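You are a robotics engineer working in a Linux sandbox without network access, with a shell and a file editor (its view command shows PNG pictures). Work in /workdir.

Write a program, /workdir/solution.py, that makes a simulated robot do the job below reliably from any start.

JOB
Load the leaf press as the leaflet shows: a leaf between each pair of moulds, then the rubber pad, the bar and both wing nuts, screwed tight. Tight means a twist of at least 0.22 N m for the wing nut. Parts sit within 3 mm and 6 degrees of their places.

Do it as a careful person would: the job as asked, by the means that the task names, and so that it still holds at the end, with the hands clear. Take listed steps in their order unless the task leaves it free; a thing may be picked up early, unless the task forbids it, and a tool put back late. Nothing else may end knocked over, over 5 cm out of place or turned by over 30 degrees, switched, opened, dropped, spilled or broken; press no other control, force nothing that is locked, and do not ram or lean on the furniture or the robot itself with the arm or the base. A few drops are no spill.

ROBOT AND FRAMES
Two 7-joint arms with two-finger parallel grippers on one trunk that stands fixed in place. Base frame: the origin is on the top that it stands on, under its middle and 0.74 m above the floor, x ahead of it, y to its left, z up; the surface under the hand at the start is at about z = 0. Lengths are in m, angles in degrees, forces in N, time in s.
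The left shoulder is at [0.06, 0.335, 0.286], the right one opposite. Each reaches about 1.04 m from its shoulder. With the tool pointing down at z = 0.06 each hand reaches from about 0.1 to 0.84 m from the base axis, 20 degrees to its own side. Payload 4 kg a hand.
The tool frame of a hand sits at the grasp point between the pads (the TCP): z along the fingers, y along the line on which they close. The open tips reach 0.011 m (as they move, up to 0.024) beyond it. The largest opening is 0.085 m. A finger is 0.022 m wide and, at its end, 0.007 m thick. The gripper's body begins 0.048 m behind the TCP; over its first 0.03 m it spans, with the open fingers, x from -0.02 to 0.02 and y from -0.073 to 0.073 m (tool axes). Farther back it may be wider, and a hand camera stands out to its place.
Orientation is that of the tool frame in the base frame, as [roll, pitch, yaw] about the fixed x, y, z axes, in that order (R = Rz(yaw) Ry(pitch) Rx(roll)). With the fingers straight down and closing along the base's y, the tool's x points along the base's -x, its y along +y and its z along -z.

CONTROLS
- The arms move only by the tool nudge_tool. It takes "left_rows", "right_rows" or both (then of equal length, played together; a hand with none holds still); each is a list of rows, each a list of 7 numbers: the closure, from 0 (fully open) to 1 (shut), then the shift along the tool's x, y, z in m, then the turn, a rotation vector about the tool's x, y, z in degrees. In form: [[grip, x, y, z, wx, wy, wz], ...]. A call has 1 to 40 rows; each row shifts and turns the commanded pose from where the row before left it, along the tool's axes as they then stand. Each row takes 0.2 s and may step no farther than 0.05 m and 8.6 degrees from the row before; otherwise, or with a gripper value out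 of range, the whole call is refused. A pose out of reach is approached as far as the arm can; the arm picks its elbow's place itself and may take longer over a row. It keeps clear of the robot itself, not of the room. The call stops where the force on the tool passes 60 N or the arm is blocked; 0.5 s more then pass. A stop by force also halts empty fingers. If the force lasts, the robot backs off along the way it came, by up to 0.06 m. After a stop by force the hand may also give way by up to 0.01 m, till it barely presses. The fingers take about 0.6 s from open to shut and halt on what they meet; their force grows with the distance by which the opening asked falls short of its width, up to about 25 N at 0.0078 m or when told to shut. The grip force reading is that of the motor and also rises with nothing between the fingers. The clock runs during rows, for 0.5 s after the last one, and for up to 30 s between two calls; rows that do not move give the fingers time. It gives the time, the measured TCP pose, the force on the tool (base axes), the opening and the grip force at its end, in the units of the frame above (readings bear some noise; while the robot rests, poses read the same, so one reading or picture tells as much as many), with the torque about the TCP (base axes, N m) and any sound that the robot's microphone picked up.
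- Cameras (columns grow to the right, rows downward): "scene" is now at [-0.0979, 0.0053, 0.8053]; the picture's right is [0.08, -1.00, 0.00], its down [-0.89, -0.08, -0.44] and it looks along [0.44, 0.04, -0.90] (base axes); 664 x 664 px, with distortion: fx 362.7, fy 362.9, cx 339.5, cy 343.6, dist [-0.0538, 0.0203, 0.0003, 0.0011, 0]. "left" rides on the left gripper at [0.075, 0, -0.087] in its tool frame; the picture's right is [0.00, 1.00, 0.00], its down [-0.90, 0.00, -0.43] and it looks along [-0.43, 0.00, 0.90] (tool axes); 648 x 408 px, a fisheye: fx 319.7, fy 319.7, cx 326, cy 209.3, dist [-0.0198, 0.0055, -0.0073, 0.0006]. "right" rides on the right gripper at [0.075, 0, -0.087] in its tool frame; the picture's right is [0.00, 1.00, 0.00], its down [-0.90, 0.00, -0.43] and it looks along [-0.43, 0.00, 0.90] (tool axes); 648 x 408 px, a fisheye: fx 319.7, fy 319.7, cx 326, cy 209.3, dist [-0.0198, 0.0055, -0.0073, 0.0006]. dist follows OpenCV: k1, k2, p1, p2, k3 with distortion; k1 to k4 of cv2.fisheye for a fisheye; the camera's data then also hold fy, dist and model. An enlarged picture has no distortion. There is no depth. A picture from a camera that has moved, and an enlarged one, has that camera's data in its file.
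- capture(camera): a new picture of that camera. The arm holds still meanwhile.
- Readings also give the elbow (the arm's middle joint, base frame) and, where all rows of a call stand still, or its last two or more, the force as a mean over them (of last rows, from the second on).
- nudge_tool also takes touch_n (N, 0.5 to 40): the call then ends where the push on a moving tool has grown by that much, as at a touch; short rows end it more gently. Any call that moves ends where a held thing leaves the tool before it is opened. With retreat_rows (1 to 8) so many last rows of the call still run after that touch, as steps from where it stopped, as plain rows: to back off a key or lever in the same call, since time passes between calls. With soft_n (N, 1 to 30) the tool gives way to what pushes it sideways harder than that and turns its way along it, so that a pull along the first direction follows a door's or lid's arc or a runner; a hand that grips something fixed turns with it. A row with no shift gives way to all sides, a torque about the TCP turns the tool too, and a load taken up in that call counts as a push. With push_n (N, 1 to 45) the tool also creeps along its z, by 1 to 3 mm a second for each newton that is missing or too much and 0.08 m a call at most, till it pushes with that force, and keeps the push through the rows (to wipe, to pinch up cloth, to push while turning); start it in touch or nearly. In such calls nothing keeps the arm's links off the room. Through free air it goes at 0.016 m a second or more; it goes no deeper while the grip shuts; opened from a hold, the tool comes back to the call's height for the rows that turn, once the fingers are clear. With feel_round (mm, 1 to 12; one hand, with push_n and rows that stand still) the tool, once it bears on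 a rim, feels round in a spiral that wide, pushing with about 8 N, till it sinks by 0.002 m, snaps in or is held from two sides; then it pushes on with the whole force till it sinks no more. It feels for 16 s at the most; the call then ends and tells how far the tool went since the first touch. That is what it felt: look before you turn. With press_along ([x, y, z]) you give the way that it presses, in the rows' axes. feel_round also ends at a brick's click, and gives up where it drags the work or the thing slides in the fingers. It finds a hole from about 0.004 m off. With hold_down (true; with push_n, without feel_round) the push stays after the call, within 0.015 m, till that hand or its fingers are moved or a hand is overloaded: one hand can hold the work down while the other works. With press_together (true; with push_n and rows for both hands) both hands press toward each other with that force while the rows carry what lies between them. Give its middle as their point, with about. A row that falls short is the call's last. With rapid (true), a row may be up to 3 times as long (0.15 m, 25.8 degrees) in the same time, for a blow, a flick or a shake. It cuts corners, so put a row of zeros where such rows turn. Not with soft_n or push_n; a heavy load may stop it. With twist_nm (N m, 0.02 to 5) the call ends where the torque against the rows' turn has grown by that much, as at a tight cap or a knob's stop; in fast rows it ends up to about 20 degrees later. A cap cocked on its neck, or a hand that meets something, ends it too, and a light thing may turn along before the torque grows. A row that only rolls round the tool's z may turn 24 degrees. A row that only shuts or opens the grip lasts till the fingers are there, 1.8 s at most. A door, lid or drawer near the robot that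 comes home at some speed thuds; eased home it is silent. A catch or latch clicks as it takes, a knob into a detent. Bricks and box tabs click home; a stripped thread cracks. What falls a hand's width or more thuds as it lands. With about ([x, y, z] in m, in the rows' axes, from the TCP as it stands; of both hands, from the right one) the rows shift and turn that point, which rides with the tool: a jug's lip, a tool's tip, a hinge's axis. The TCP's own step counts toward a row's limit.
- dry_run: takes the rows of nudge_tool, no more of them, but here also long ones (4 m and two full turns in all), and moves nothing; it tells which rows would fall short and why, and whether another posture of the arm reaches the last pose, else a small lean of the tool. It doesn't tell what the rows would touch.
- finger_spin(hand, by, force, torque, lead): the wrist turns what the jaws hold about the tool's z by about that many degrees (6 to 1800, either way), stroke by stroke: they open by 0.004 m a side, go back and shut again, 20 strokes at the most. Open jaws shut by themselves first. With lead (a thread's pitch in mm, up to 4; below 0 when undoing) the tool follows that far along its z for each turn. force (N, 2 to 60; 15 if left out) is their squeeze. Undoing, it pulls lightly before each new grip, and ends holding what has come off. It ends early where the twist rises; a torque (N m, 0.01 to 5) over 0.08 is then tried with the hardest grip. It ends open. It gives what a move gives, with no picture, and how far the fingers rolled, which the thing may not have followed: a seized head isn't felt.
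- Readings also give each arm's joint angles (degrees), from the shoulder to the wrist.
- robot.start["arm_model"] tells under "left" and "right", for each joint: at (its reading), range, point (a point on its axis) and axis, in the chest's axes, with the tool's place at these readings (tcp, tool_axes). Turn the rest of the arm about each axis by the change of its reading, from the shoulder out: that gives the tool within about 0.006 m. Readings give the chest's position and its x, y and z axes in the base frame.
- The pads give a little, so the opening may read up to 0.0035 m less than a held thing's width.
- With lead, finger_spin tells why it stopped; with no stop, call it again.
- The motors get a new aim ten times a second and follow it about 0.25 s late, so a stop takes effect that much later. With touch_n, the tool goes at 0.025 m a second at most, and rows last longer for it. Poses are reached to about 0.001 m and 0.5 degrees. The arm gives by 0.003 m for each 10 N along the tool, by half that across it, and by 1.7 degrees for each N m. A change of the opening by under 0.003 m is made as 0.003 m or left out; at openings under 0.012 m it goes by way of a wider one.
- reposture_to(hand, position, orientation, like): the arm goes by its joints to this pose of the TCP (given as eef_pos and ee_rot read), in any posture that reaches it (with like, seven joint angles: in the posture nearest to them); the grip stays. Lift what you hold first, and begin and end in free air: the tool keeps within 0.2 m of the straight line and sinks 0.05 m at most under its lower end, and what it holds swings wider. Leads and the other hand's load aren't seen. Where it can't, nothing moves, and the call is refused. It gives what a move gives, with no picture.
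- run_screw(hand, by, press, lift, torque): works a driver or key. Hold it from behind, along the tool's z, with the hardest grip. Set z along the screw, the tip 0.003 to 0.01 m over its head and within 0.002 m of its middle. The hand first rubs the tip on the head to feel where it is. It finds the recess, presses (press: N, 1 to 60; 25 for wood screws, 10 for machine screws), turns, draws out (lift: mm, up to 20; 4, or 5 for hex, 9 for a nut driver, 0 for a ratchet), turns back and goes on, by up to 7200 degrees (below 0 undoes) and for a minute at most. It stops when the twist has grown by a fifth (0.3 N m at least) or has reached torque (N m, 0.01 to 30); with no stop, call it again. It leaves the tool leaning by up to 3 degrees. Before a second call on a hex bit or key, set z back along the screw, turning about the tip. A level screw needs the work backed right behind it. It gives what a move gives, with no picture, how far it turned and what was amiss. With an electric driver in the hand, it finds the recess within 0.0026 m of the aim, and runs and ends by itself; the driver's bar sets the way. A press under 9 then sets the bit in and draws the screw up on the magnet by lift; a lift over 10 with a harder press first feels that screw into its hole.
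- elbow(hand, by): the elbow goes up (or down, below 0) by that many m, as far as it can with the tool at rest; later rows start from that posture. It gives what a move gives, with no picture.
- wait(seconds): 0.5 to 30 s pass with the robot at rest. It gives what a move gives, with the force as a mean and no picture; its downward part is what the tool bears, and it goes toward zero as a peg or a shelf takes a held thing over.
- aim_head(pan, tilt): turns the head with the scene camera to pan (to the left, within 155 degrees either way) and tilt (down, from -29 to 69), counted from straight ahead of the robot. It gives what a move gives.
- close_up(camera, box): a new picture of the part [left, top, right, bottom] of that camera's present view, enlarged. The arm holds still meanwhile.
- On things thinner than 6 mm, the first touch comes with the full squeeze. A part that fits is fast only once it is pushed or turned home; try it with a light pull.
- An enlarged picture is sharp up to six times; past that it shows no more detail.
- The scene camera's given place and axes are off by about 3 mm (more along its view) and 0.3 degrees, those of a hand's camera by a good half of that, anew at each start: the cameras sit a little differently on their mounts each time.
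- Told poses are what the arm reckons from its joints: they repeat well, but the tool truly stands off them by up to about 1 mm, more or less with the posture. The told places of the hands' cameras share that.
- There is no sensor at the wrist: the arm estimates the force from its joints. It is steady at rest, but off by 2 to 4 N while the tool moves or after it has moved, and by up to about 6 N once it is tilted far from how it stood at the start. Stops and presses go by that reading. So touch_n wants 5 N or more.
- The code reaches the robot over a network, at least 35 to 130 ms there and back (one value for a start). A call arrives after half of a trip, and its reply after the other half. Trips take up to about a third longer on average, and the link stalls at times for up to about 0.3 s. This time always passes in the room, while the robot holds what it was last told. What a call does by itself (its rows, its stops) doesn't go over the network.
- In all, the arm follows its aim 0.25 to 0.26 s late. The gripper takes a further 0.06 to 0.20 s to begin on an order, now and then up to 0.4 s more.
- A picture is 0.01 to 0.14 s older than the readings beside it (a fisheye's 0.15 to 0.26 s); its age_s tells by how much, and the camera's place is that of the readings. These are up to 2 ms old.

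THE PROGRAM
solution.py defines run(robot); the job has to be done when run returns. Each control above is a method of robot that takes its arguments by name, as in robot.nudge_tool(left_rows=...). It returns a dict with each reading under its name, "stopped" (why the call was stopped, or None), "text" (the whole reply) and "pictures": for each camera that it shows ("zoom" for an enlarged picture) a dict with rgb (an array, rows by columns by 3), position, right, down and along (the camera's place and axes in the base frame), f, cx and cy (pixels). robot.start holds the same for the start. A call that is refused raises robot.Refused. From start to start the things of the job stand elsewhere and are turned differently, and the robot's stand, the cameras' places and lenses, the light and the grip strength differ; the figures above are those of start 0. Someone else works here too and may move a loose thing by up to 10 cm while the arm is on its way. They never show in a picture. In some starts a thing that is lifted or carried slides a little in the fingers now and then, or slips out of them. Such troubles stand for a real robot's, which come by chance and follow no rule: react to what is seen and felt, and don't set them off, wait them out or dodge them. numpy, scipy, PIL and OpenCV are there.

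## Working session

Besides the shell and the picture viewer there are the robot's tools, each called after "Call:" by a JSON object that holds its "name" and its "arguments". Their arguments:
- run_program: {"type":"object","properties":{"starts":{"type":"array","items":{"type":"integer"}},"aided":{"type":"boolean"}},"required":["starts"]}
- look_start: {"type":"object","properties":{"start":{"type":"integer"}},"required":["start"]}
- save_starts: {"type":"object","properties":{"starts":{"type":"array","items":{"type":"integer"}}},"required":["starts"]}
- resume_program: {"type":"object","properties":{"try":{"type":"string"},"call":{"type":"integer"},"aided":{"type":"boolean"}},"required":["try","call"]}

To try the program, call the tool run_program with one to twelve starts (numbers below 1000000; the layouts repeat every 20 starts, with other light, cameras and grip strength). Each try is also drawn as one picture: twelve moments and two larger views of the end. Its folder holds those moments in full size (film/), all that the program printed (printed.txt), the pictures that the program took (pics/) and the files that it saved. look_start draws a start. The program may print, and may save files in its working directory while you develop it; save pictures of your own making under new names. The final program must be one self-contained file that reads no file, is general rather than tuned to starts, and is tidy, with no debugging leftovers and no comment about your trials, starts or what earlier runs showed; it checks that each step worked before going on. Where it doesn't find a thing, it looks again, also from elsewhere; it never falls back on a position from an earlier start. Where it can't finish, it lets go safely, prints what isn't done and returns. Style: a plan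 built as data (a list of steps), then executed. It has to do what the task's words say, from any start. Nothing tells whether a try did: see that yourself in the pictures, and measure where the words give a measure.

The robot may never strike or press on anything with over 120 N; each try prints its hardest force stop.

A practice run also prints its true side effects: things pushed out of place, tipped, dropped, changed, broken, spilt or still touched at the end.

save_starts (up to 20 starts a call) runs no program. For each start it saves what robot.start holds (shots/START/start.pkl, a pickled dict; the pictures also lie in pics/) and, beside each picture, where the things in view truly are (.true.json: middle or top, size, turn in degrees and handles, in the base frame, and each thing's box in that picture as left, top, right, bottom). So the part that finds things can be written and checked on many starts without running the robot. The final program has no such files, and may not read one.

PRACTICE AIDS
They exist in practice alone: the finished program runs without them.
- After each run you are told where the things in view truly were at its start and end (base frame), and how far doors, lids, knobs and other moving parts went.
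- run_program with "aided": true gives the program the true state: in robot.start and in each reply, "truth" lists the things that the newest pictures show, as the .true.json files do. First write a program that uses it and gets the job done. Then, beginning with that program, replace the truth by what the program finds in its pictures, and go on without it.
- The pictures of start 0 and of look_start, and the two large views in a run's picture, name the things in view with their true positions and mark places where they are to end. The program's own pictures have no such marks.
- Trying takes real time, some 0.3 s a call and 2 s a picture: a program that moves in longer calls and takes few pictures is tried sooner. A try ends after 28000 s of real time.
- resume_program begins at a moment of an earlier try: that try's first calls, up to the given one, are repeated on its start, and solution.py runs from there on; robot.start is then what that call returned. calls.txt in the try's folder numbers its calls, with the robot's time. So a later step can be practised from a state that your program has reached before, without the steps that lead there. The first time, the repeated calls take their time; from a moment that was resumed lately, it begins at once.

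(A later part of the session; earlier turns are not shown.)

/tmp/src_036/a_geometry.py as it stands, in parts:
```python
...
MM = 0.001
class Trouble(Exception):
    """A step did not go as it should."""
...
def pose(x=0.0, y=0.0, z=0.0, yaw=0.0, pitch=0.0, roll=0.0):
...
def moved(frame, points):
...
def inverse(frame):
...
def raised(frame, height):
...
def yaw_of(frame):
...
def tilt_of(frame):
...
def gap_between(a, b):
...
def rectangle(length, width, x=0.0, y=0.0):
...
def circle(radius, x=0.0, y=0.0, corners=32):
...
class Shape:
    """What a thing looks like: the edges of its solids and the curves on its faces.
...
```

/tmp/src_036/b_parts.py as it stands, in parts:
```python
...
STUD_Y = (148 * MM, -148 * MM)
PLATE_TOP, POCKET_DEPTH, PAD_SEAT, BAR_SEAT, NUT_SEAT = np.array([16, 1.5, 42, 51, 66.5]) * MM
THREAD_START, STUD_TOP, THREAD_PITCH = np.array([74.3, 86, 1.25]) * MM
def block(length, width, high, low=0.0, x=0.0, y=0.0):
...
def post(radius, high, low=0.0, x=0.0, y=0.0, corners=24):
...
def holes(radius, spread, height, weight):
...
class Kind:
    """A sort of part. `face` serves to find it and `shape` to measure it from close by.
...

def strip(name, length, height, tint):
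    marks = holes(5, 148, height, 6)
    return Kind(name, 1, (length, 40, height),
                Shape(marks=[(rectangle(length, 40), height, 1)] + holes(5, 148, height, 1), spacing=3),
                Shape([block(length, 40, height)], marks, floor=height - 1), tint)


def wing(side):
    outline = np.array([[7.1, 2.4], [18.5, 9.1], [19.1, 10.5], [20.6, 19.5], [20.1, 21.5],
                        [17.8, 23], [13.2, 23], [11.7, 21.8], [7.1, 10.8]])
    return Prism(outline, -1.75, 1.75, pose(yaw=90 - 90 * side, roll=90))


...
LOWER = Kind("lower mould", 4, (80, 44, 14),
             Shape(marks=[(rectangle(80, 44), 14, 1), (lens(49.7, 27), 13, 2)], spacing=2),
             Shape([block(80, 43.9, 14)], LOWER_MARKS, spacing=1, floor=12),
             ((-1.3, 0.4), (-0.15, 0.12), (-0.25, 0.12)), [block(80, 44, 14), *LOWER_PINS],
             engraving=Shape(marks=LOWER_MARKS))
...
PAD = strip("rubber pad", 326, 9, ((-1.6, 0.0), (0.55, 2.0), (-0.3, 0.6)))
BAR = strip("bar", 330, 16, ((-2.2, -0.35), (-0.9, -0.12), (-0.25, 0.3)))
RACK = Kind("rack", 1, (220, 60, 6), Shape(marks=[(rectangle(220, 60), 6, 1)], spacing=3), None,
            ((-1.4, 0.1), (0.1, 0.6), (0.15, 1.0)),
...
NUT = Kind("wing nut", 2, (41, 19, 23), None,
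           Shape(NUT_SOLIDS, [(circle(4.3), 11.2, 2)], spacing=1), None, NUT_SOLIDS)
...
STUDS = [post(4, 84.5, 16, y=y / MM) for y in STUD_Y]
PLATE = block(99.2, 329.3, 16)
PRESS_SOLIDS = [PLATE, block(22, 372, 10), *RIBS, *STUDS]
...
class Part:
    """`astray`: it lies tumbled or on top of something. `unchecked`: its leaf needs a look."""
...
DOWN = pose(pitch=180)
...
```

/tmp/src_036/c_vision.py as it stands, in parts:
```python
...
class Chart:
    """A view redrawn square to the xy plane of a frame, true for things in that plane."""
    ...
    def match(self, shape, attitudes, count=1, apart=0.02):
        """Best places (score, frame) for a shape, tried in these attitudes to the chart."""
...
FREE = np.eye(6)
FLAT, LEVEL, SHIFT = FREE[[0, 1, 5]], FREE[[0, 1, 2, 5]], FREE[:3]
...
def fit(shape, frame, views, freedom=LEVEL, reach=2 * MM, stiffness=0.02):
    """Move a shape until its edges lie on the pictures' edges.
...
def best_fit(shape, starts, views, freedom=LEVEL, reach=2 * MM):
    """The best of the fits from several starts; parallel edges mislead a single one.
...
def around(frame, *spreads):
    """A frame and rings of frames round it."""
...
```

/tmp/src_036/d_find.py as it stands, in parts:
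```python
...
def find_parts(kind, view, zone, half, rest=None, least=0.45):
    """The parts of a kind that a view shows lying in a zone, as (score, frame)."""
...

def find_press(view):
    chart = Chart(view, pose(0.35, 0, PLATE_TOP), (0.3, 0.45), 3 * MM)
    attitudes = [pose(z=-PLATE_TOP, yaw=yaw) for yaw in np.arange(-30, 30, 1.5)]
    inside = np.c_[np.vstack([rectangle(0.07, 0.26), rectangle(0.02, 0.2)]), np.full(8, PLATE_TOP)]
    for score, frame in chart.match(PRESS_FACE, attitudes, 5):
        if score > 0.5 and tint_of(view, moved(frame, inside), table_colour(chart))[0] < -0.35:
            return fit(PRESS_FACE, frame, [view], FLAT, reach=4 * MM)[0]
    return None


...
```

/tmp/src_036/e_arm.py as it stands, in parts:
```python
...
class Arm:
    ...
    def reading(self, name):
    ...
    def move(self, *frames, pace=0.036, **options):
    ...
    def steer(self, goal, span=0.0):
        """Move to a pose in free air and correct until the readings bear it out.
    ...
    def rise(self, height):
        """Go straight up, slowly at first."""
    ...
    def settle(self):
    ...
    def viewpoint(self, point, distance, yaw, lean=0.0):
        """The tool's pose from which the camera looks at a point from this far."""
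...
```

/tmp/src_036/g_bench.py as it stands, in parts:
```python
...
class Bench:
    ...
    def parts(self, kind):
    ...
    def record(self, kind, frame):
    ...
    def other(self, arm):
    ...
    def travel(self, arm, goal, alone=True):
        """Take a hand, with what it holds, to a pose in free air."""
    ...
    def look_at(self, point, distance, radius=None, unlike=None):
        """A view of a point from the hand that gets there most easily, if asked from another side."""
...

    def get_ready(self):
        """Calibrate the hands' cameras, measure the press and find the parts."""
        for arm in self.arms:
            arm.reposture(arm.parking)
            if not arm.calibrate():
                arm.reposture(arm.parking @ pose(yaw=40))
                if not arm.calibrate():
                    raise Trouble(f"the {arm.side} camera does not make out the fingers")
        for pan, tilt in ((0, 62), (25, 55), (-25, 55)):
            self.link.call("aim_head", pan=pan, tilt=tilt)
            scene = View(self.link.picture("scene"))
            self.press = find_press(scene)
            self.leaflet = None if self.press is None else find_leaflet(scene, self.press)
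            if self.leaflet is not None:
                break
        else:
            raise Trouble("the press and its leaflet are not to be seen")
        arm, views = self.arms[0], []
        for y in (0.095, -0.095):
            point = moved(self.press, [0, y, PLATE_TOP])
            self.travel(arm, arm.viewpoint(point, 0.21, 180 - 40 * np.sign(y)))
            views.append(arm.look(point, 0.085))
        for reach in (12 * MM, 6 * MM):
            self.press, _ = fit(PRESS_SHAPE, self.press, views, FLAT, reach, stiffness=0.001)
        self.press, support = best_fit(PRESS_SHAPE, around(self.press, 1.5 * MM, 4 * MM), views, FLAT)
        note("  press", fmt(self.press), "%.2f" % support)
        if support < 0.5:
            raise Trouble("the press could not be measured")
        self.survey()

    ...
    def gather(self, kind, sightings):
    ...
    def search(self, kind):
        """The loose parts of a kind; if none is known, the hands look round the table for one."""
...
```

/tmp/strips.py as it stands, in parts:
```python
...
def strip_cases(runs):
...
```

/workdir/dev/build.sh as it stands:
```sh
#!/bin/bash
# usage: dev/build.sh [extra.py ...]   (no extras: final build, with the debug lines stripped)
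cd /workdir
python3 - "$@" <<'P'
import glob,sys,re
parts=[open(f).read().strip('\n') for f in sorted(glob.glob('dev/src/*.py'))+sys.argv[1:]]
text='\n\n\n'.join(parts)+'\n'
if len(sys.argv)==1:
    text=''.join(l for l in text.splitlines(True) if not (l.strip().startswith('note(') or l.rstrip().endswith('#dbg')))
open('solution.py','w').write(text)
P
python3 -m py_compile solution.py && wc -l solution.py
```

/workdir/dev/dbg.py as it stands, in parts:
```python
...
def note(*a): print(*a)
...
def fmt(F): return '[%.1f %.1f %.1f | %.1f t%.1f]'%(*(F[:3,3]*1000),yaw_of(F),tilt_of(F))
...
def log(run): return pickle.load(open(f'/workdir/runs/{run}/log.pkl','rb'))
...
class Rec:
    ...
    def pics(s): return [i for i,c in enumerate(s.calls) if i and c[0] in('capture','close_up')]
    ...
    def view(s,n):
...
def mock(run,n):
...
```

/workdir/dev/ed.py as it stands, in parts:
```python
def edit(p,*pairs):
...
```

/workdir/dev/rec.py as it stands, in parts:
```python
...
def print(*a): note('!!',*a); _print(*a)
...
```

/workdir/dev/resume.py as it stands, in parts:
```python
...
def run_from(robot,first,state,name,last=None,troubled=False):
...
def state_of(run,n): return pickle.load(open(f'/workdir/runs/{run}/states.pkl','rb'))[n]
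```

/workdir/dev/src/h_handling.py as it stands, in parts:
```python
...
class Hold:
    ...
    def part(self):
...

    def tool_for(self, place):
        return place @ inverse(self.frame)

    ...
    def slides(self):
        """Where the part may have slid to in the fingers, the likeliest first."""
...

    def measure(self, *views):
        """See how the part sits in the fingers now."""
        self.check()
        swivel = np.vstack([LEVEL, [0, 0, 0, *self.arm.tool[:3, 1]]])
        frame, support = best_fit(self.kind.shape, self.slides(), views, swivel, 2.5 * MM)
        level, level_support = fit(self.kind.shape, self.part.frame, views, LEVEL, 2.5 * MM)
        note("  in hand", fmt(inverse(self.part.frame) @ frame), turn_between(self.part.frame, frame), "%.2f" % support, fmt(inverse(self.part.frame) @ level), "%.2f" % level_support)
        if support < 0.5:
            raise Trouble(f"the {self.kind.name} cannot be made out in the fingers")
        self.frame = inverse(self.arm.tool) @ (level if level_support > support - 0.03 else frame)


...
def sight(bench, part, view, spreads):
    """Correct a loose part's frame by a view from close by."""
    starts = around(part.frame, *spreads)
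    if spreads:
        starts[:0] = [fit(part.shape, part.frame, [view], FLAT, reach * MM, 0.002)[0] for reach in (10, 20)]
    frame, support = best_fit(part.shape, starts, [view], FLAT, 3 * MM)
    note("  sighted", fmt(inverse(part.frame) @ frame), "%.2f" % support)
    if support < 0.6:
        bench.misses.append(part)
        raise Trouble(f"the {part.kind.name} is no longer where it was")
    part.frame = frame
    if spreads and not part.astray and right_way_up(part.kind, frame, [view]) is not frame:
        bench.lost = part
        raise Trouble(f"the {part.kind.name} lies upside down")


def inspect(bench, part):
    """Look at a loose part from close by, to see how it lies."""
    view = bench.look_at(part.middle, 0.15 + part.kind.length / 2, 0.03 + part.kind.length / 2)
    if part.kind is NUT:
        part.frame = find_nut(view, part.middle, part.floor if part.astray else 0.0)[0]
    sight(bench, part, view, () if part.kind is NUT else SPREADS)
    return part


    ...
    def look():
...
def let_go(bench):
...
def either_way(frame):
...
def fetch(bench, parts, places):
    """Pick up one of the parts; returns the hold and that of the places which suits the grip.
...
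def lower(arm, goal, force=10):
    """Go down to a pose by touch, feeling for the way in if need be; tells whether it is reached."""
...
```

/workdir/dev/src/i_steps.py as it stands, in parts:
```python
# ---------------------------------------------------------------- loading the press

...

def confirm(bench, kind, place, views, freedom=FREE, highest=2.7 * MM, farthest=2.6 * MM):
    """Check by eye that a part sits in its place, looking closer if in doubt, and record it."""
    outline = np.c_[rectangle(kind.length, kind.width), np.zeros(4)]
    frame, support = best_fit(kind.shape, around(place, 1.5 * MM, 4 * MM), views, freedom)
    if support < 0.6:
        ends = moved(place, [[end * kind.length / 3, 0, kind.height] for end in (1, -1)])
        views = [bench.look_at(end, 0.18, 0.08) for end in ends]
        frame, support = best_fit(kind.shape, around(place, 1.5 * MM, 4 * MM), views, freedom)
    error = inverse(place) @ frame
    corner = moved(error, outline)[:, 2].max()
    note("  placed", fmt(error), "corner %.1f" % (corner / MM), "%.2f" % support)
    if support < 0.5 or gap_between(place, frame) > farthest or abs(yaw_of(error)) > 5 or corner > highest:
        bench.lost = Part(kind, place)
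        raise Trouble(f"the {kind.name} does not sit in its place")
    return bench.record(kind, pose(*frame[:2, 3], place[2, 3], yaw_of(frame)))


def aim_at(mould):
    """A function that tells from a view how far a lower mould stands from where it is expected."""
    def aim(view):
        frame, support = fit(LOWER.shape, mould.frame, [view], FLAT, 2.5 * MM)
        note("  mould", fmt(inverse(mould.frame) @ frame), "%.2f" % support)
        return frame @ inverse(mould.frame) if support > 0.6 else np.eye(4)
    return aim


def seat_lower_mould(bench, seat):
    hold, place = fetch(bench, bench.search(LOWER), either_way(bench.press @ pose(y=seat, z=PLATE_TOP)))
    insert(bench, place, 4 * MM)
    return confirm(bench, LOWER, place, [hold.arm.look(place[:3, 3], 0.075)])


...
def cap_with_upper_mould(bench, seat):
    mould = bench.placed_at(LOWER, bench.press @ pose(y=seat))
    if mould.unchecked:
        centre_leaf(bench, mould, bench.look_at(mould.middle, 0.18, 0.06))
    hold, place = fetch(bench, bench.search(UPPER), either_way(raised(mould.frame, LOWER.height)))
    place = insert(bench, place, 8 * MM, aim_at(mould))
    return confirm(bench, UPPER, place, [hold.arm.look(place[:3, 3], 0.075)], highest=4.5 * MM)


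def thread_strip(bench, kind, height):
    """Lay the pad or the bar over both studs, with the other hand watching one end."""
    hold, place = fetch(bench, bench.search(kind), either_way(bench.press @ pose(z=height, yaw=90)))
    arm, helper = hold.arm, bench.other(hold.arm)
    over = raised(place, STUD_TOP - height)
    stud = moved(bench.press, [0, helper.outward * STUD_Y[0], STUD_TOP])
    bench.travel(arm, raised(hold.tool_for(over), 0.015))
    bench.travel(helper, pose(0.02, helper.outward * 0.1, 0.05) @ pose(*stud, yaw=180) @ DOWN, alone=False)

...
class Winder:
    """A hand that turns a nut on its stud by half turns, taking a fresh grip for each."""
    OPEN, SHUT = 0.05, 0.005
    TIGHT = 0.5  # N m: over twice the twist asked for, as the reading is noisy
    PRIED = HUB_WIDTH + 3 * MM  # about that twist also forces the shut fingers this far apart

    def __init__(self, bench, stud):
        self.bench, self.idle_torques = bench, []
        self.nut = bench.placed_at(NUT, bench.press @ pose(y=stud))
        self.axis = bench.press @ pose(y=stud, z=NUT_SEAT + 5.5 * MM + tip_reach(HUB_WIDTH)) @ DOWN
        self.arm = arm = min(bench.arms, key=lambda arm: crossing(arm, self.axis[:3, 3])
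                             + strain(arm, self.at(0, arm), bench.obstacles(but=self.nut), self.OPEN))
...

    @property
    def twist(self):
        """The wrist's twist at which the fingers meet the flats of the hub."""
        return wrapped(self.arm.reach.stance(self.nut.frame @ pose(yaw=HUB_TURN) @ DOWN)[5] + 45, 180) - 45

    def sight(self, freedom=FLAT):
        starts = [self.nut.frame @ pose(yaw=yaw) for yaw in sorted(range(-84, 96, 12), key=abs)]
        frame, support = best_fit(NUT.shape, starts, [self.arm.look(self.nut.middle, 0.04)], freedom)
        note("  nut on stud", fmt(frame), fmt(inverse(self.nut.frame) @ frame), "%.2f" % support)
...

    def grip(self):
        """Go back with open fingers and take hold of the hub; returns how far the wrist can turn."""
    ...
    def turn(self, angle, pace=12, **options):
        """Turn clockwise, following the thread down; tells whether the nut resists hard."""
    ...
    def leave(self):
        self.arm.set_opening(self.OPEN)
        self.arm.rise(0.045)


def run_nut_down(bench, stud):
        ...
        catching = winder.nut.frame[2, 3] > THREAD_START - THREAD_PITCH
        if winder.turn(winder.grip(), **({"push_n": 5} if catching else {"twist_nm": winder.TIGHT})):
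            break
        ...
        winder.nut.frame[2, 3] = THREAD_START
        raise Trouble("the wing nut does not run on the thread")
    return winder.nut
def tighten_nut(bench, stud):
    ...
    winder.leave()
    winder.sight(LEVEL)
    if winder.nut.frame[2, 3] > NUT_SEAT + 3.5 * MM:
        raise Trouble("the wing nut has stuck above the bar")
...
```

```bash
cd /workdir && cat > /tmp/a.py <<'E'
exec(open('/tmp/strips.py').read())
runs=[d.split('/')[-1] for p in ('024','036',) for d in sorted(glob.glob(f'/workdir/runs/{p}*'))]
C=strip_cases(runs)
HOLE=Shape(marks=[(circle(5),0.01,1)],spacing=0.7)
def hole_offset(kind,frame,view):
    hits=[]
    for x in STUD_Y:
        hole=frame@pose(x=x,z=kind.height)
        score,found=Chart(view,hole,(0.055,0.012),0.4*MM).match(HOLE,[np.eye(4)])[0]
        hits.append((round(score,2),*np.round((inverse(hole)@found)[:2,3]/MM,1).tolist()))
    return hits
FACE={k:Shape([block(*k.size)],holes(5,148,k.size[2],1),spacing=3) for k in (PAD,BAR)}
for c in C:
    if c['k']: continue
    kind=c['kind']; v,F0=c['sights'][0]; F1=c['sights'][1][1]
    h=hole_offset(kind,F1,v); T=F1@pose(x=max(h)[1]*MM)
    R=Rec(c['run']); n=max(i for i in R.pics() if i<c['n'] and R.calls[i][0]=='capture' and R.calls[i][1]['camera']=='scene'); sc=R.view(n)
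    b=mock(c['run'],max(k for k in pickle.load(open('runs/'+c['run']+'/states.pkl','rb')) if k<c['n']))
    old=kind.face; out=[]
    for f in (old,FACE[kind]):
        kind.face=f; hits=find_parts(kind,sc,b.press,(0.3,0.34))
        out+=['%.2f %s'%(s,fmt(inverse(T)@G)[:-7]) for s,G in hits] or ['-']
    kind.face=old
    print(c['run'][-2:],kind.name[:3],'lean %2.0f'%tilt_of(c['tool']@DOWN),h,*out)
E
python /tmp/a.py
```

```text
41 rub lean 12 [(0.01, -54.8, -6.8), (0.95, -0.8, 0.4)] 0.84 [0.7 2.3 0.0 | -0. 0.84 [0.7 1.3 0.0 | 0.
41 bar lean  1 [(0.95, 0.0, 0.0), (0.07, 39.6, 4.8)] 0.73 [2.7 2.6 0.0 | 0. 0.77 [2.7 2.3 0.0 | 0.
42 rub lean 12 [(0.95, -0.0, 0.4), (0.04, 52.4, -3.2)] 0.85 [-1.1 -2.4 0.0 | 0. 0.86 [-1.1 -3.3 0.0 | -0.
42 bar lean  0 [(0.97, 0.0, 0.4), (0.08, 47.2, 0.0)] 0.71 [-0.0 1.9 0.0 | -1. 0.73 [-0.1 -4.2 0.0 | -0.
45 rub lean 12 [(0.82, 0.8, 0.8), (0.0, -55.2, -12.0)] 0.85 [4.8 2.4 0.0 | 0. 0.86 [4.7 1.5 0.0 | 0.
45 bar lean  0 [(0.06, -46.0, 9.2), (0.95, -8.0, 2.0)] 0.70 [5.4 8.8 0.0 | -1. 0.75 [5.4 2.2 0.0 | 0.
47 rub lean 12 [(0.0, -55.2, -12.0), (0.98, -0.4, 0.4)] 0.80 [-2.2 -0.5 0.0 | -0. 0.81 [-2.3 -1.6 0.0 | 0.
47 bar lean  1 [(0.97, -0.0, 0.4), (0.12, 34.0, 4.4)] 0.63 [-1.2 -0.5 0.0 | -0. 0.70 [-1.2 -0.8 0.0 | -0.
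49 rub lean 12 [(0.97, 0.4, 0.8), (0.05, 51.6, -0.4)] 0.84 [-1.5 0.1 0.0 | 0. 0.84 [-1.5 -0.8 0.0 | 0.
49 bar lean  0 [(0.96, 0.0, 0.4), (0.06, 49.2, -5.6)] 0.68 [-3.2 -2.1 0.0 | -0. 0.73 [-3.2 -2.4 0.0 | -0.
50 rub lean 12 [(0.97, 0.0, 0.4), (0.0, -55.2, -12.0)] 0.81 [3.2 5.6 0.0 | -0. 0.83 [3.1 4.8 0.0 | -0.
50 bar lean  0 [(0.95, -12.0, 0.4), (0.07, 29.2, -1.6)] 0.71 [1.3 10.7 0.0 | -2. 0.73 [1.2 6.1 0.0 | -0.
51 rub lean 12 [(0.89, 0.4, 0.4), (0.0, -55.2, -12.0)] 0.86 [2.9 1.2 0.0 | -0. 0.87 [2.9 0.3 0.0 | -0.
51 bar lean  0 [(0.92, -21.6, 0.4), (0.08, 33.6, 8.0)] 0.75 [3.4 7.6 0.0 | -1. 0.78 [3.1 1.0 0.0 | -0.
51 bar lean  0 [(0.9, -0.0, 0.8), (0.08, 45.2, -4.8)] 0.80 [2.6 2.4 0.0 | -0. 0.83 [2.6 1.0 0.0 | -0.
52 rub lean 12 [(0.96, -0.0, 0.4), (0.0, -55.2, -12.0)] 0.82 [4.9 -2.1 0.0 | 0. 0.85 [4.9 -2.9 0.0 | 0.
52 bar lean  0 [(0.97, 0.0, 0.8), (0.1, 37.2, 2.4)] 0.70 [2.6 -5.6 0.0 | 0. 0.76 [2.7 -5.9 0.0 | 0.
53 rub lean 12 [(0.04, -49.6, 6.8), (0.97, -0.4, 0.4)] 0.79 [-0.4 5.5 0.0 | 0. 0.80 [-0.4 4.6 0.0 | 0.
53 bar lean  0 [(0.96, -19.6, 0.4), (0.08, 28.8, 5.2)] 0.62 [2.3 10.9 0.0 | 2. 0.66 [2.2 6.5 0.0 | 0.
53 bar lean  0 [(0.97, -22.0, 0.4), (0.07, 13.2, 3.2)] 0.73 [3.9 11.2 0.0 | 2. 0.77 [3.7 6.7 0.0 | 0.
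53 bar lean  0 [(0.97, 0.4, 0.4), (0.08, 35.2, 2.8)] 0.72 [2.4 6.9 0.0 | 0. 0.76 [2.5 6.6 0.0 | 0.
54 rub lean 12 [(0.93, 0.0, 0.8), (0.02, 49.6, -9.6)] 0.82 [-0.2 -1.4 0.0 | 0. 0.84 [-0.1 -2.4 0.0 | -0.
54 rub lean 12 [(0.93, 0.0, 0.8), (0.02, 52.4, -0.8)] 0.87 [-0.7 -1.2 0.0 | 0. 0.87 [-0.6 -2.6 0.0 | 0.
54 rub lean 12 [(0.87, 0.4, 0.4), (0.02, 54.8, -6.4)] 0.85 [-0.1 -1.7 0.0 | -0. 0.85 [-0.4 -2.9 0.0 | -0.
54 rub lean 12 [(0.91, 0.0, 0.8), (0.05, 49.2, 6.0)] 0.85 [-0.1 -1.5 0.0 | -0. 0.87 [-0.1 -2.5 0.0 | -0.
55 rub lean 12 [(0.95, 0.4, 0.4), (0.03, 55.2, -6.4)] 0.82 [-0.6 3.6 0.0 | 0. 0.83 [-0.5 2.6 0.0 | 0.
55 bar lean  0 [(0.98, 0.0, 0.4), (0.09, 48.0, -0.4)] 0.74 [0.6 11.7 0.0 | 0. 0.77 [-0.4 2.8 0.0 | 0.
56 rub lean 12 [(0.05, -50.0, 1.6), (0.97, 0.0, 0.4)] 0.78 [2.8 1.1 0.0 | -0. 0.79 [2.7 -0.1 0.0 | 0.
56 bar lean  0 [(0.96, 0.0, 0.4), (0.08, 48.0, 2.8)] 0.70 [5.6 2.4 0.0 | 0. 0.75 [5.5 1.5 0.0 | 0.
58 rub lean 12 [(0.0, -55.2, -12.0), (0.95, -0.8, 0.4)] 0.82 [-0.9 2.0 0.0 | 0. 0.82 [-0.8 0.9 0.0 | 0.
58 bar lean  0 [(0.98, -12.4, 0.4), (0.08, 25.2, -6.8)] 0.67 [1.1 5.6 0.0 | 2. 0.70 [1.2 0.3 0.0 | 0.
58 bar lean  0 [(0.98, -10.4, 0.4), (0.07, 20.0, -5.6)] 0.73 [1.7 4.6 0.0 | 2. 0.78 [1.7 0.3 0.0 | 0.
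59 rub lean 12 [(0.0, -55.2, -12.0), (0.89, -0.8, 0.0)] 0.77 [-4.2 -1.9 0.0 | 0. 0.78 [-4.1 -3.0 0.0 | 0.
59 bar lean  0 [(0.93, 0.4, 0.4), (0.08, 39.2, -3.6)] 0.69 [-2.8 4.2 0.0 | 0. 0.70 [-3.5 -5.6 0.0 | 0.
60 rub lean 12 [(0.93, 0.4, 0.4), (0.03, 52.0, 0.8)] 0.82 [-1.3 3.1 0.0 | -0. 0.82 [-1.4 2.4 0.0 | -0.
```

```bash
cd /workdir && awk '/seat lower mould 3/{f=1} /seat lower mould 4/{f=0} f' runs/036_start59/log.txt | grep -v "speck\|rack\|rubber\|  bar\|wing nut\|  leaf\|upper mould" | cut -c1-170; grep -h "placed" runs/036*/log.txt runs/024*/log.txt | awk '{print $(NF-1), $NF}' | sort -n | awk '{printf "%s/%s ",$1,$2} END{print ""}'
```

```text
 65 seat lower mould 3
 65   left grip 80 lean 12 cost 2.2 [276.9 199.2 0.0 | 177.1 t0.0]
 68   sighted [0.8 0.4 0.0 | 0.2 t0.0] 0.93
 77   sighted [-0.2 -0.2 0.0 | 0.5 t0.0] 0.14
 77 !! seat lower mould 3: the lower mould is no longer where it was
 92   lower mould [368.1 197.4 0.0 | 176.2 t0.0] [146.4 171.9 0.0 | 19.5 t0.0]
 92 seat lower mould 3
 92   left grip 80 lean 0 cost 1.4 [368.1 197.4 0.0 | 176.2 t0.0]
 95   sighted [0.2 1.5 0.0 | -0.1 t0.0] 0.91
102   sighted [0.2 -0.0 0.0 | -0.0 t0.0] 0.88
105   opening 0.0685 0.0
105 !! seat lower mould 3: the lower mould is not held as it should be
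124   lower mould [370.0 195.9 0.0 | 176.3 t0.0] [146.1 171.6 0.0 | 19.4 t0.0]
130   hunted [371.4 197.7 4.9 | -4.0 t7.8] floor 1.0 0.69
130   left grip 80 lean 8 cost 0.3 [371.4 197.7 4.9 | -4.0 t7.8]
133   sighted [-2.8 -6.3 0.9 | 0.1 t0.0] 0.44
133 !! seat lower mould 3: the lower mould is no longer where it was
148   lower mould [146.1 171.2 0.0 | 19.3 t0.0] [370.2 195.6 0.0 | 176.4 t0.0]
154 seat lower mould 3
154   left grip 80 lean 0 cost 1.4 [370.2 195.6 0.0 | 176.4 t0.0]
157   sighted [0.2 0.7 0.0 | -0.1 t0.0] 0.94
166   sighted [0.2 0.1 0.0 | -0.0 t0.0] 0.85
173   in hand [-0.0 0.1 -0.1 | -0.2 t0.2] [ 0.23 -0.   -0.16] 0.92 [-0.0 -0.0 0.1 | -0.1 t0.0] 0.91
178   lowered True [ 0.33 -0.05  0.38] [-1.0, 0.6, 0.8]
182   placed [0.4 -0.4 0.1 | 0.2 t0.2] corner 0.2 0.96
-2.4/0.71 -1.1/0.89 -1.1/0.92 -0.9/0.92 -0.5/0.87 -0.4/0.93 -0.3/0.85 -0.3/0.95 -0.3/0.97 -0.3/0.97 -0.3/0.97 -0.3/0.97 -0.3/0.97 -0.2/0.87 -0.2/0.90 -0.2/0.91 -0.2/0.91 -0.2/0.95 -0.2/0.98 -0.1/0.90 -0.1/0.96 -0.1/0.97 -0.1/0.97 -0.1/0.98 -0.1/0.98 -0.0/0.82 -0.0/0.91 0.0/0.92 0.0/0.93 0.0/0.94 0.0/0.94 0.0/0.95 0.0/0.97 0.0/0.97 0.0/0.98 0.0/0.98 0.1/0.63 0.1/0.85 0.1/0.86 0.1/0.93 0.1/0.94 0.1/0.97 0.1/0.97 0.1/0.98 0.2/0.86 0.2/0.91 0.2/0.95 0.2/0.96 0.2/0.97 0.2/0.97 0.2/0.97 0.2/0.97 0.2/0.98 0.2/0.98 0.2/0.98 0.3/0.84 0.3/0.95 0.3/0.95 0.3/0.95 0.3/0.96 0.3/0.96 0.3/0.96 0.3/0.96 0.3/0.97 0.3/0.97 0.3/0.97 0.3/0.99 0.4/0.83 0.4/0.92 0.4/0.96 0.4/0.97 0.4/0.97 0.4/0.97 0.4/0.97 0.4/0.97 0.4/0.98 0.4/0.98 0.4/0.98 0.4/0.98 0.4/0.98 0.5/0.80 0.5/0.91 0.5/0.91 0.5/0.91 0.5/0.94 0.5/0.96 0.5/0.96 0.5/0.96 0.5/0.96 0.5/0.97 0.5/0.97 0.5/0.98 0.5/0.98 0.5/0.99 0.5/0.99 0.5/1.00 0.6/0.77 0.6/0.80 0.6/0.85 0.6/0.88 0.6/0.92 0.6/0.95 0.6/0.96 0.6/0.96 0.6/0.97 0.6/0.97 0.6/0.97 0.6/0.98 0.7/0.63 0.7/0.77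 0.7/0.82 0.7/0.84 0.7/0.93 0.7/0.96 0.7/0.96 0.7/0.96 0.7/0.97 0.7/0.97 0.7/0.98 0.7/0.99 0.7/0.99 0.7/0.99 0.8/0.77 0.8/0.86 0.8/0.89 0.8/0.95 0.8/0.96 0.8/0.97 0.8/0.98 0.8/0.98 0.8/1.00 0.9/0.74 0.9/0.92 0.9/0.96 0.9/0.96 0.9/0.96 0.9/0.97 0.9/0.98 0.9/0.98 0.9/0.98 1.0/0.85 1.0/0.90 1.0/0.95 1.0/0.97 1.1/0.94 1.1/0.94 1.1/0.97 1.1/0.99 1.2/0.76 1.2/0.93 1.2/0.93 1.2/0.93 1.2/0.97 1.3/0.77 1.3/0.94 1.3/0.95 1.3/0.97 1.4/0.87 1.4/0.97 1.4/0.97 1.5/0.80 1.6/0.84 1.6/0.89 1.7/0.84 1.9/0.86 1.9/0.94 2.1/0.90 2.1/0.93 2.4/0.78 
```

```bash
cd /workdir && awk '/put on the right wing nut/{f=1} f' runs/036_start58/log.txt | grep -v "speck\|rack\|rubber\|  bar" | cut -c1-150 | head -90
```

```text
609 put on the right wing nut
618   sighted [-0.0 0.0 -0.0 | 0.0 t0.0] 0.93
618   right grip 40 lean 12 cost 4.0 [399.6 -449.9 9.6 | -109.5 t90.0]
621   sighted [0.5 0.0 0.4 | 0.0 t1.2] 0.92
629   sighted [0.1 -0.0 0.3 | -0.0 t0.2] 0.94
637   put down [-0.18  0.22  0.2 ]
644   sighted [-0.0 0.0 0.0 | 0.0 t0.0] 0.85
644   right grip 18 lean 0 cost 0.9 [390.1 -441.1 0.0 | -0.3 t0.0]
647   sighted [-0.6 -0.1 0.0 | 0.3 t0.0] 0.95
652   sighted [0.0 0.1 0.0 | -0.1 t0.0] 0.93
658   in hand [0.6 -0.3 0.9 | -0.2 t0.9] [-0.34 -0.85 -0.2 ] 0.96 [0.1 -0.1 0.4 | -0.1 t0.0] 0.96
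662   lowered True [-0.06  0.26  0.69] [-0.5, 0.7, 0.4]
665 run down the right wing nut
668   nut on stud [337.6 -224.2 74.3 | -0.1 t0.0] [-0.3 0.2 0.0 | -0.1 t0.0] 0.97
684   turned 47 False [338.0 -224.2 96.2 | -69.1 t179.9] [-0.2, 1.1, 3.5] -0.02 0.0175
689   turned 180 False [338.2 -224.7 95.6 | -69.1 t179.8] [1.6, 1.0, 0.9] 0.06 0.0175
695   turned 180 False [338.2 -224.0 95.4 | -69.3 t179.9] [1.0, 0.0, 3.9] 0.09 0.0175
702   turned 180 False [338.1 -224.2 95.4 | -69.2 t179.8] [3.0, -0.1, -0.4] 0.04 0.0175
707   turned 180 False [338.4 -224.6 96.4 | -69.4 t179.6] [1.2, 0.4, 0.6] 0.08 0.0175
712   turned 180 False [338.2 -223.8 95.8 | -69.5 t179.8] [2.7, -0.7, -0.5] 0.03 0.0175
716   turned 180 False [338.5 -224.4 95.8 | -69.7 t179.9] [2.0, 0.2, 0.8] 0.06 0.0175
723   turned 179 False [338.1 -224.5 96.0 | -69.3 t179.9] [-0.5, 1.1, 0.2] -0.06 0.0175
727   turned 180 False [338.0 -224.1 95.9 | -69.6 t179.9] [0.5, 1.7, 0.2] -0.07 0.0175
735   turned 179 False [338.1 -224.4 96.2 | -69.3 t179.6] [-0.5, -0.8, -1.0] 0.03 0.0175
739   turned 180 False [338.2 -224.5 95.8 | -69.6 t179.9] [3.2, -2.7, -0.1] -0.05 0.0175
743 !! run down the right wing nut: the wing nut does not run on the thread
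758 run down the right wing nut
761   nut on stud [337.6 -222.2 74.3 | 132.8 t0.0] [1.4 -1.4 0.0 | -0.1 t0.0] 0.69
772   turned 179 False [338.7 -225.5 95.0 | -68.9 t179.6] [0.0, -6.4, 6.2] -0.07 0.0175
778   turned 180 False [338.8 -225.3 94.4 | -68.9 t179.4] [-0.5, -7.9, 7.1] -0.08 0.0175
785   turned 178 False [344.9 -241.7 94.3 | -68.9 t178.4] [12.7, -49.7, 6.8] 0.70 0.0088
789 tighten the left wing nut
798   nut on stud [337.7 71.2 68.3 | 69.7 t0.0] [-0.2 -0.8 0.0 | 0.5 t0.0] 0.88
810   turned 31 False [337.8 71.6 96.3 | 15.7 t179.6] [-1.3, 0.5, 2.1] 0.04 0.0185
811   turned 32 False [337.7 71.7 96.2 | -16.6 t179.6] [0.1, 0.4, 1.3] 0.08 0.0185
812   turned 32 False [337.7 71.7 96.1 | -48.6 t179.6] [0.1, 1.2, 1.4] 0.09 0.0185
813   turned 32 False [337.7 71.9 96.0 | -80.7 t179.9] [-0.4, 1.5, 0.8] 0.01 0.0185
814   turned 32 False [337.8 71.8 96.0 | -112.4 t179.7] [-0.2, -0.2, 1.4] 0.28 0.0185
818   turned 36 False [337.4 71.7 96.2 | 31.6 t179.6] [1.1, -0.8, 1.9] 0.12 0.0185
819   turned 36 False [337.3 71.6 96.2 | -4.3 t179.5] [1.4, 0.6, 0.5] 0.13 0.0185
820   turned 36 False [337.3 71.8 96.1 | -40.4 t179.6] [0.5, 1.2, 0.6] 0.25 0.0189
821   turned 36 False [337.5 72.0 96.1 | -76.4 t179.8] [-0.5, 1.2, 0.4] 0.19 0.0189
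822   turned 36 False [337.6 72.0 96.0 | -112.6 t179.8] [-0.6, 1.8, 0.4] 0.40 0.0189
826   turned 36 False [337.5 71.3 96.8 | 32.0 t179.7] [-0.4, -1.7, 1.1] 0.22 0.0189
827   turned 36 False [337.6 71.6 96.7 | -4.1 t179.8] [-0.3, -1.9, 0.9] 0.33 0.0189
828   turned 33 True [338.1 71.6 96.5 | -37.3 t179.8] [0.3, -1.1, 1.3] 0.56 0.0213
833   turned 2 True [340.3 71.8 96.7 | -37.9 t179.9] [3.3, -0.6, 0.4] 0.45 0.022
838   nut on stud [337.2 71.8 67.0 | -179.6 t0.0] [0.7 -0.4 0.3 | 15.8 t0.0] 0.89
838 tighten the right wing nut
847   nut on stud [337.3 -222.0 72.4 | 50.7 t0.0] [0.4 0.1 0.0 | -82.9 t0.0] 0.67
855   turned 12 True [338.5 -224.1 96.7 | 16.4 t179.8] [-0.5, -2.1, 3.6] 0.40 0.0192
856   turned 1 False [338.4 -224.1 96.7 | 15.7 t179.7] [0.8, -2.0, 0.0] 0.75 0.0192
862   turned 4 True [339.5 -222.6 96.8 | 12.8 t179.6] [0.3, 2.3, -1.2] 0.49 0.0217
867   nut on stud [336.5 -223.0 71.7 | -117.0 t0.0] [1.2 0.3 -0.7 | 27.7 t0.0] 0.36
867 !! tighten the right wing nut: the wing nut is not on its stud
886   wing nut
892   hunted [338.3 -224.0 67.1 | 49.8 t0.4] floor 67.0 0.82
892 put on the right wing nut
895   sighted [0.0 -0.0 0.0 | -0.1 t0.0] 0.91
895 run down the right wing nut
898   nut on stud [337.1 -224.9 74.3 | -124.4 t0.0] [1.5 -0.2 0.0 | 5.9 t0.0] 0.43
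898 !! run down the right wing nut: the wing nut is not on its stud
917   wing nut
923   hunted [338.5 -223.9 67.0 | 49.8 t0.5] floor 66.9 0.84
923 put on the right wing nut
926   sighted [0.0 -0.0 0.0 | -0.6 t0.0] 0.89
926 run down the right wing nut
929   nut on stud [336.9 -224.9 74.3 | -126.7 t0.0] [1.6 -0.1 0.0 | 3.6 t0.0] 0.48
929 !! run down the right wing nut: the wing nut is not on its stud
948   wing nut
954   hunted [338.3 -223.8 66.7 | 49.7 t0.8] floor 66.6 0.82
954 put on the right wing nut
957   sighted [0.0 0.0 0.0 | 0.1 t0.0] 0.90
957 run down the right wing nut
960   nut on stud [338.1 -224.0 74.3 | 56.0 t0.0] [-0.2 0.0 0.0 | 6.2 t0.0] 0.46
960 !! run down the right wing nut: the wing nut is not on its stud
979   wing nut
985   hunted [338.4 -223.9 66.8 | 49.7 t0.6] floor 66.7 0.81
985 put on the right wing nut
988   sighted [0.0 -0.0 0.0 | -0.6 t0.0] 0.90
988 run down the right wing nut
991   nut on stud [336.8 -224.8 74.3 | -122.3 t0.0] [1.6 -0.3 0.0 | 8.2 t0.0] 0.47
991 !! run down the right wing nut: the wing nut is not on its stud
1011   wing nut
1017   hunted [338.3 -224.0 66.7 | 49.8 t0.6] floor 66.6 0.82
1017 put on the right wing nut
1020   sighted [0.0 -0.0 0.0 | -0.1 t0.0] 0.90
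1020 run down the right wing nut
1023   nut on stud [338.4 -224.2 74.3 | -128.1 t0.0] [0.2 0.4 0.0 | 2.2 t0.0] 0.47
1023 !! run down the right wing nut: the wing nut is not on its stud
```

```bash
cd /workdir && cat > /tmp/e.py <<'E'
exec(open('/workdir/dev/ed.py').read())
edit('b_parts.py',
(('def strip(name','def wing(side)'),'''def strip(name, length, height, tint):
    body = [block(length, 40, height)]
    return Kind(name, 1, (length, 40, height), Shape(body, holes(5, 148, height, 1), spacing=3),
                Shape(body, holes(5, 148, height, 6), floor=height - 1), tint)


'''),
('RACK = Kind(','HOLE = Shape(marks=[(circle(5), 0.01, 1)], spacing=0.7)\nRACK = Kind('),
('PLATE = block(99.2','STUD = Shape([post(4, -2, -40)], spacing=0.7, floor=-35)\nPLATE = block(99.2'))
edit('d_find.py',
('def find_press(view):','''def by_holes(kind, frame, view):
    """A strip's frame, slid along its length to where a view shows one of its holes; or None."""
    hits = []
    for x in STUD_Y:
        hole = frame @ pose(x=x, z=kind.height)
        score, found = Chart(view, hole, (0.055, 0.012), 0.4 * MM).match(HOLE, [np.eye(4)])[0]
        hits.append((score, (inverse(hole) @ found)[0, 3]))
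    score, offset = max(hits)
    note("  hole %.1f %.2f" % (offset / MM, score))
    return frame @ pose(x=offset) if score > 0.3 else None


def find_press(view):'''))
edit('h_handling.py',
('''    def tool_for(self, place):''','''    @property
    def shape(self):
        """The rubber pad gives in the grip, all along its length."""
        if self.kind is PAD:
            return Shape([block(PAD.size[0], self.arm.opening / MM, PAD.size[2])], floor=PAD.size[2] - 1)
        return self.kind.shape

    def tool_for(self, place):'''),
('def measure(self, *views):','def measure(self, view):'),
('best_fit(self.kind.shape, self.slides(), views, swivel','best_fit(self.shape, self.slides(), [view], swivel'),
('fit(self.kind.shape, self.part.frame, views, LEVEL','fit(self.shape, self.part.frame, [view], LEVEL'),
('''    part.frame = frame
    if spreads and not''','''    slid = by_holes(part.kind, frame, view) if spreads and part.kind in (PAD, BAR) else None
    part.frame = frame if slid is None else slid
    if spreads and not'''))
edit('i_steps.py',
(('def confirm(bench','def aim_at(mould)'),'''def seated(kind, place, view):
    """The frame of a part if a view shows it sitting in its place, else None."""
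    freedom, farthest = (FREE[[0, 1, 2, 3, 5]], 6 * MM) if kind in (PAD, BAR) else (FREE, 2.6 * MM)
    frame, support = best_fit(kind.shape, around(place, 1.5 * MM, 4 * MM), [view], freedom)
    error = inverse(place) @ frame
    corner = moved(error, np.c_[rectangle(kind.length, kind.width), np.zeros(4)])[:, 2].max()
    note("  placed", fmt(error), "corner %.1f" % (corner / MM), "%.2f" % support)
    sits = gap_between(place, frame) < farthest and abs(yaw_of(error)) < 5
    flat = corner < (2.7 if kind is LOWER else 4.5) * MM
    return frame if support > 0.55 and sits and flat else None


def confirm(bench, kind, place, view=None):
    """Check by eye that a part sits in its place, looking again if in doubt, and record it."""
    frame = seated(kind, place, view) if view else None
    if frame is None:
        frame = seated(kind, place, bench.look_over(Part(kind, place)))
    if frame is None:
        bench.lost = Part(kind, place)
        raise Trouble(f"the {kind.name} does not sit in its place")
    return bench.record(kind, pose(*frame[:2, 3], place[2, 3], yaw_of(frame)))


'''),
('place, [hold.arm.look(place[:3, 3], 0.075)])','place, hold.arm.look(place[:3, 3], 0.075))'),
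('place, [hold.arm.look(place[:3, 3], 0.075)], highest=4.5 * MM)','place, hold.arm.look(place[:3, 3], 0.075))'),
(('def thread_strip(bench','# -------'),'''def line_up(hold, helper, stud):
    """Measure the held strip, with the other hand's camera for its length; returns how far off the stud is seen."""
    hold.arm.settle()
    hold.measure(hold.arm.look())
    view = helper.look(stud[:3, 3], 0.07)
    frame = by_holes(hold.kind, hold.part.frame, view)
    if frame is None:
        raise Trouble(f"the {hold.kind.name}'s hole is not to be seen")
    hold.frame = inverse(hold.arm.tool) @ frame
    view.hidden_by += hold.part.solids
    seen, support = fit(STUD, stud, [view], FREE[[1]])
    note("  stud", (seen - stud)[:3, 3] / MM, "%.2f" % support)
    return seen @ inverse(stud) if support > 0.6 else np.eye(4)


def wiggle_on(hold, over, radius):
    """Circle the held strip on the tops of the studs; tells whether both holes have gone over them."""
    arm, start = hold.arm, hold.tool_for(over)
    arm.steer(raised(start, 4 * MM), span=STUD_Y[0])
    shares = np.linspace(0.25, 1, 24)
    spiral = np.tile(circle(radius, corners=6), (4, 1)) * shares[:, None]
    arm.move(*[pose(*shift, -6 * MM * share) @ start for shift, share in zip(spiral, shares)], pace=4 * MM, touch_n=15)
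    note("  wiggled", bool(arm.link.readings["stopped"]), (arm.tool - start)[:3, 3] / MM, arm.reading("ft_force"))
    arm.move(raised(start, -12 * MM), pace=2 * MM, touch_n=12)
    arm.settle()
    hold.measure(arm.look())
    note("  ends", (moved(hold.part.frame, [[y, 0, 0] for y in STUD_Y])[:, 2] - STUD_TOP) / MM, arm.reading("ft_force"))
    return moved(hold.part.frame, [[y, 0, 0] for y in STUD_Y])[:, 2].max() < STUD_TOP - 5 * MM


def thread_strip(bench, kind, height):
    """Lay the pad or the bar over both studs. If it is not on the table, it may lie on the press already."""
    seat = bench.press @ pose(z=height, yaw=90)
    if not bench.parts(kind):
        with suppress(Trouble):
            return confirm(bench, kind, seat)
        bench.gather(kind, [(bench.look_at(seat[:3, 3], 0.34), raised(bench.press, height))])
    hold, place = fetch(bench, bench.search(kind), either_way(seat))
    arm, helper = hold.arm, bench.other(hold.arm)
    over = raised(place, STUD_TOP - height)
    stud = bench.press @ pose(y=helper.outward * STUD_Y[0], z=STUD_TOP)
    bench.travel(arm, raised(hold.tool_for(over), 0.03))
    bench.travel(helper, helper.viewpoint(moved(stud, [0.1, 0, 0.17]), 0, 90 * helper.outward, 15), alone=False)
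    for radius in np.array([2, 2.7, 3.4, 4]) * MM:
        if wiggle_on(hold, line_up(hold, helper, stud) @ over, radius):
            goal = raised(arm.tool, height - hold.part.frame[2, 3])
            if any(lower(arm, goal, force) for force in (14, 18, 24)):
                break
            hold.measure(arm.look())
        arm.move(raised(hold.tool_for(over), 0.03), pace=5 * MM)
    else:
        raise Trouble(f"the {kind.name} does not go down over both studs")
    let_go(bench)
    return confirm(bench, kind, place, arm.look())


'''),
(('    def sight(self, freedom=FLAT):','    def grip(self):'),'''    def sight(self):
        """See how high the nut stands on its stud and which way its wings point."""
        view, known = self.arm.look(self.nut.middle, 0.04), self.nut.frame
        starts = [pose(*self.axis[:2, 3], height, yaw_of(known) + yaw)
                  for height in (known[2, 3], *np.linspace(NUT_SEAT, THREAD_START, 3))
                  for yaw in sorted(range(-84, 96, 12), key=abs)]
        frame, support = fit(NUT.shape, best_fit(NUT.shape, starts, [view])[0], [view], stiffness=0.002)
        note("  nut on stud", fmt(frame), fmt(inverse(self.nut.frame) @ frame), "%.2f" % support)
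        if support < 0.55 or gap_between(frame, self.axis) > 3 * MM:
            self.bench.placed.remove(self.nut)
            self.bench.lost = self.nut
            raise Trouble("the wing nut is not on its stud")
        self.nut.frame = frame
        if frame[2, 3] > self.CAUGHT:
            frame[2, 3] = THREAD_START

'''),
('''    PRIED = HUB''','''    CAUGHT = THREAD_START - 2.5 * MM  # a nut that is seen lower than this is on the thread
    PRIED = HUB'''),
('''        self.arm.rise(0.045)
''','''        self.arm.rise(0.045)
        self.sight()
'''),
(('''        if winder.turn(winder.grip(), **(''','''        raise Trouble("the wing nut does not run'''),'''        if winder.turn(winder.grip(), twist_nm=winder.TIGHT, **({"push_n": 5} if catching else {})):
            break
    winder.leave()
    if winder.nut.frame[2, 3] > winder.CAUGHT:
'''),
('    winder.sight(LEVEL)\n',''))
edit('h_handling.py',('view = bench.look_at(part.middle, 0.15 + part.kind.length / 2, 0.03 + part.kind.length / 2)','view = bench.look_over(part)'))
edit('g_bench.py',('    def get_ready(self):','''    def look_over(self, part):
        return self.look_at(part.middle, 0.15 + part.kind.length / 2, 0.03 + part.kind.length / 2)

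    def get_ready(self):'''))
E
python /tmp/e.py && cat > /tmp/a.py <<'E'
exec(open('/workdir/dev/dbg.py').read())
import re
out=[]
for d in sorted(glob.glob('/workdir/runs/036*'))+sorted(glob.glob('/workdir/runs/024*')):
    run=d.split('/')[-1]; R=None; S=pickle.load(open(d+'/states.pkl','rb')); row=[]
    for l in open(d+'/log.txt'):
        if 'nut on stud' in l:
            R=R or Rec(run); n=int(l.split()[0]); v=[float(x) for x in re.findall(r'-?\d+\.\d+',l)]
            press=S[min(S)][1]; axis=min((press@pose(y=y) for y in STUD_Y),key=lambda f:abs(f[1,3]-v[1]*MM))
            view=R.view(n); res=[]
            for z0 in (NUT_SEAT,THREAD_START):
                starts=[pose(*axis[:2,3],h,v[3]+20+yaw) for h in (z0,*np.linspace(NUT_SEAT,THREAD_START,3)) for yaw in sorted(range(-84,96,12),key=abs)]
                F,s=fit(NUT.shape,best_fit(NUT.shape,starts,[view])[0],[view],stiffness=0.002)
                res.append('%.1f/%.2f/%.1f'%(F[2,3]/MM,s,gap_between(F,axis)/MM))
            row.append('%.0f:'%v[2]+('|'.join(res) if abs(float(res[0][:4])-float(res[1][:4]))>0.35 else res[0]))
    if row: print(run[-2:],*row)
E
python /tmp/a.py
```

```text
50 74:74.6/0.95/0.8 74:74.5/0.95/0.4 68:68.2/0.87/0.5 67:66.6/0.85/0.6 68:67.7/0.84/0.3 67:67.2/0.87/0.2 67:66.4/0.84/0.4 67:66.6/0.85/0.5
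51 74:74.5/0.94/0.7 74:74.8/0.95/0.6 68:68.4/0.89/0.3 67:66.5/0.85/0.3 68:67.4/0.86/0.8 67:66.9/0.86/0.9 67:66.6/0.87/0.2 66:66.5/0.87/0.5
52 74:74.9/0.95/0.5 74:74.7/0.95/0.6 68:68.4/0.87/0.8 67:66.6/0.85/0.9 68:67.7/0.85/0.6 67:67.1/0.86/0.5 67:66.5/0.87/0.8 67:66.9/0.86/0.7
53 74:74.6/0.96/0.6 74:74.2/0.93/1.0 68:68.3/0.88/1.2 66:66.5/0.85/0.9 68:68.2/0.82/0.8 66:66.3/0.83/1.3 66:66.6/0.87/1.2 67:66.9/0.86/1.0
55 74:74.2/0.96/0.7 74:75.2/0.96/0.6 68:68.0/0.87/1.3 66:66.3/0.86/1.2 68:67.9/0.86/1.0 67:67.2/0.88/0.4 66:66.0/0.87/1.0 66:66.3/0.84/0.8
56 74:74.7/0.96/0.4 74:74.1/0.93/1.6 68:68.0/0.87/1.3 67:66.7/0.83/0.9 68:68.3/0.82/1.7 67:66.6/0.84/1.6 67:66.5/0.85/1.1 66:66.5/0.84/1.0
58 74:74.3/0.97/0.7 74:74.3/0.97/0.4 74:67.4/0.84/0.7 68:67.8/0.87/0.5 67:67.0/0.89/0.6 72:67.0/0.87/0.4 72:65.8/0.83/0.6 74:65.6/0.83/0.5 74:65.7/0.83/0.3 74:65.7/0.83/0.6 74:65.9/0.82/0.4 74:65.6/0.83/0.6
59 74:74.5/0.96/0.2 74:74.7/0.93/0.1 68:68.2/0.90/0.6 66:66.3/0.85/0.6 68:68.6/0.87/0.1 67:66.8/0.87/0.5 66:66.6/0.87/0.8 66:66.5/0.84/0.6
41 74:74.5/0.95/0.4 74:74.7/0.92/1.0 68:67.9/0.89/0.6 66:66.2/0.87/0.3 68:68.2/0.83/1.3 66:66.3/0.85/0.8 66:66.4/0.86/0.6 66:66.3/0.87/0.5
42 74:73.7/0.94/0.6 74:74.4/0.96/1.2 68:67.7/0.88/1.2 66:65.7/0.82/1.0 68:68.3/0.86/1.1 67:67.4/0.85/1.2 66:65.9/0.83/1.0 66:66.0/0.83/1.1
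45 74:74.3/0.95/0.7
47 74:74.3/0.97/0.5 74:74.2/0.96/0.9 68:68.1/0.88/0.6 66:66.0/0.86/0.5 68:67.5/0.87/0.7 67:66.9/0.86/0.9 66:66.4/0.84/0.7 66:66.2/0.85/0.9
49 74:74.4/0.94/0.4 74:74.5/0.94/1.7 68:68.1/0.88/0.6 66:66.5/0.86/0.7 68:67.4/0.83/1.7 67:67.3/0.84/1.4 66:66.4/0.86/0.7 66:66.4/0.87/0.7
```

```bash
cd /workdir
cat > dev/x17.py <<'E'
CASES=[('036_start54',361,'put on the rubber pad','put on the bar'),('036_start53',415,'put on the rubber pad','put on the bar'),('036_start58',322,'put on the rubber pad',None),('036_start60',317,'put on the rubber pad','put on the bar'),('036_start51',348,'put on the rubber pad','put on the bar')]
def recorded(run,n):
    f=open(f'/workdir/runs/{run}/rec.pkl','rb')
    for _ in range(n+1): c=pickle.load(f)
    return c[2]
def run(robot):
    key=lambda d: np.r_[d['left_eef_pos'],d['right_eef_pos'],d['time_s']/1000]
    first,n,name,last=min(CASES,key=lambda c:np.linalg.norm(key(recorded(c[0],c[1]))-key(robot.start)))
    note(first,n,key(recorded(first,n))-key(robot.start))
    run_from(robot,first,state_of(first,n),name,last)
E
dev/build.sh dev/resume.py dev/x17.py dev/rec.py && python -c "
import pickle
for r,n in (('036_start54',361),('036_start53',415),('036_start58',322),('036_start60',317),('036_start51',348)):
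    print(n in pickle.load(open(f'runs/{r}/states.pkl','rb')))
"
```

```text
2067 solution.py
True
True
True
True
True
```

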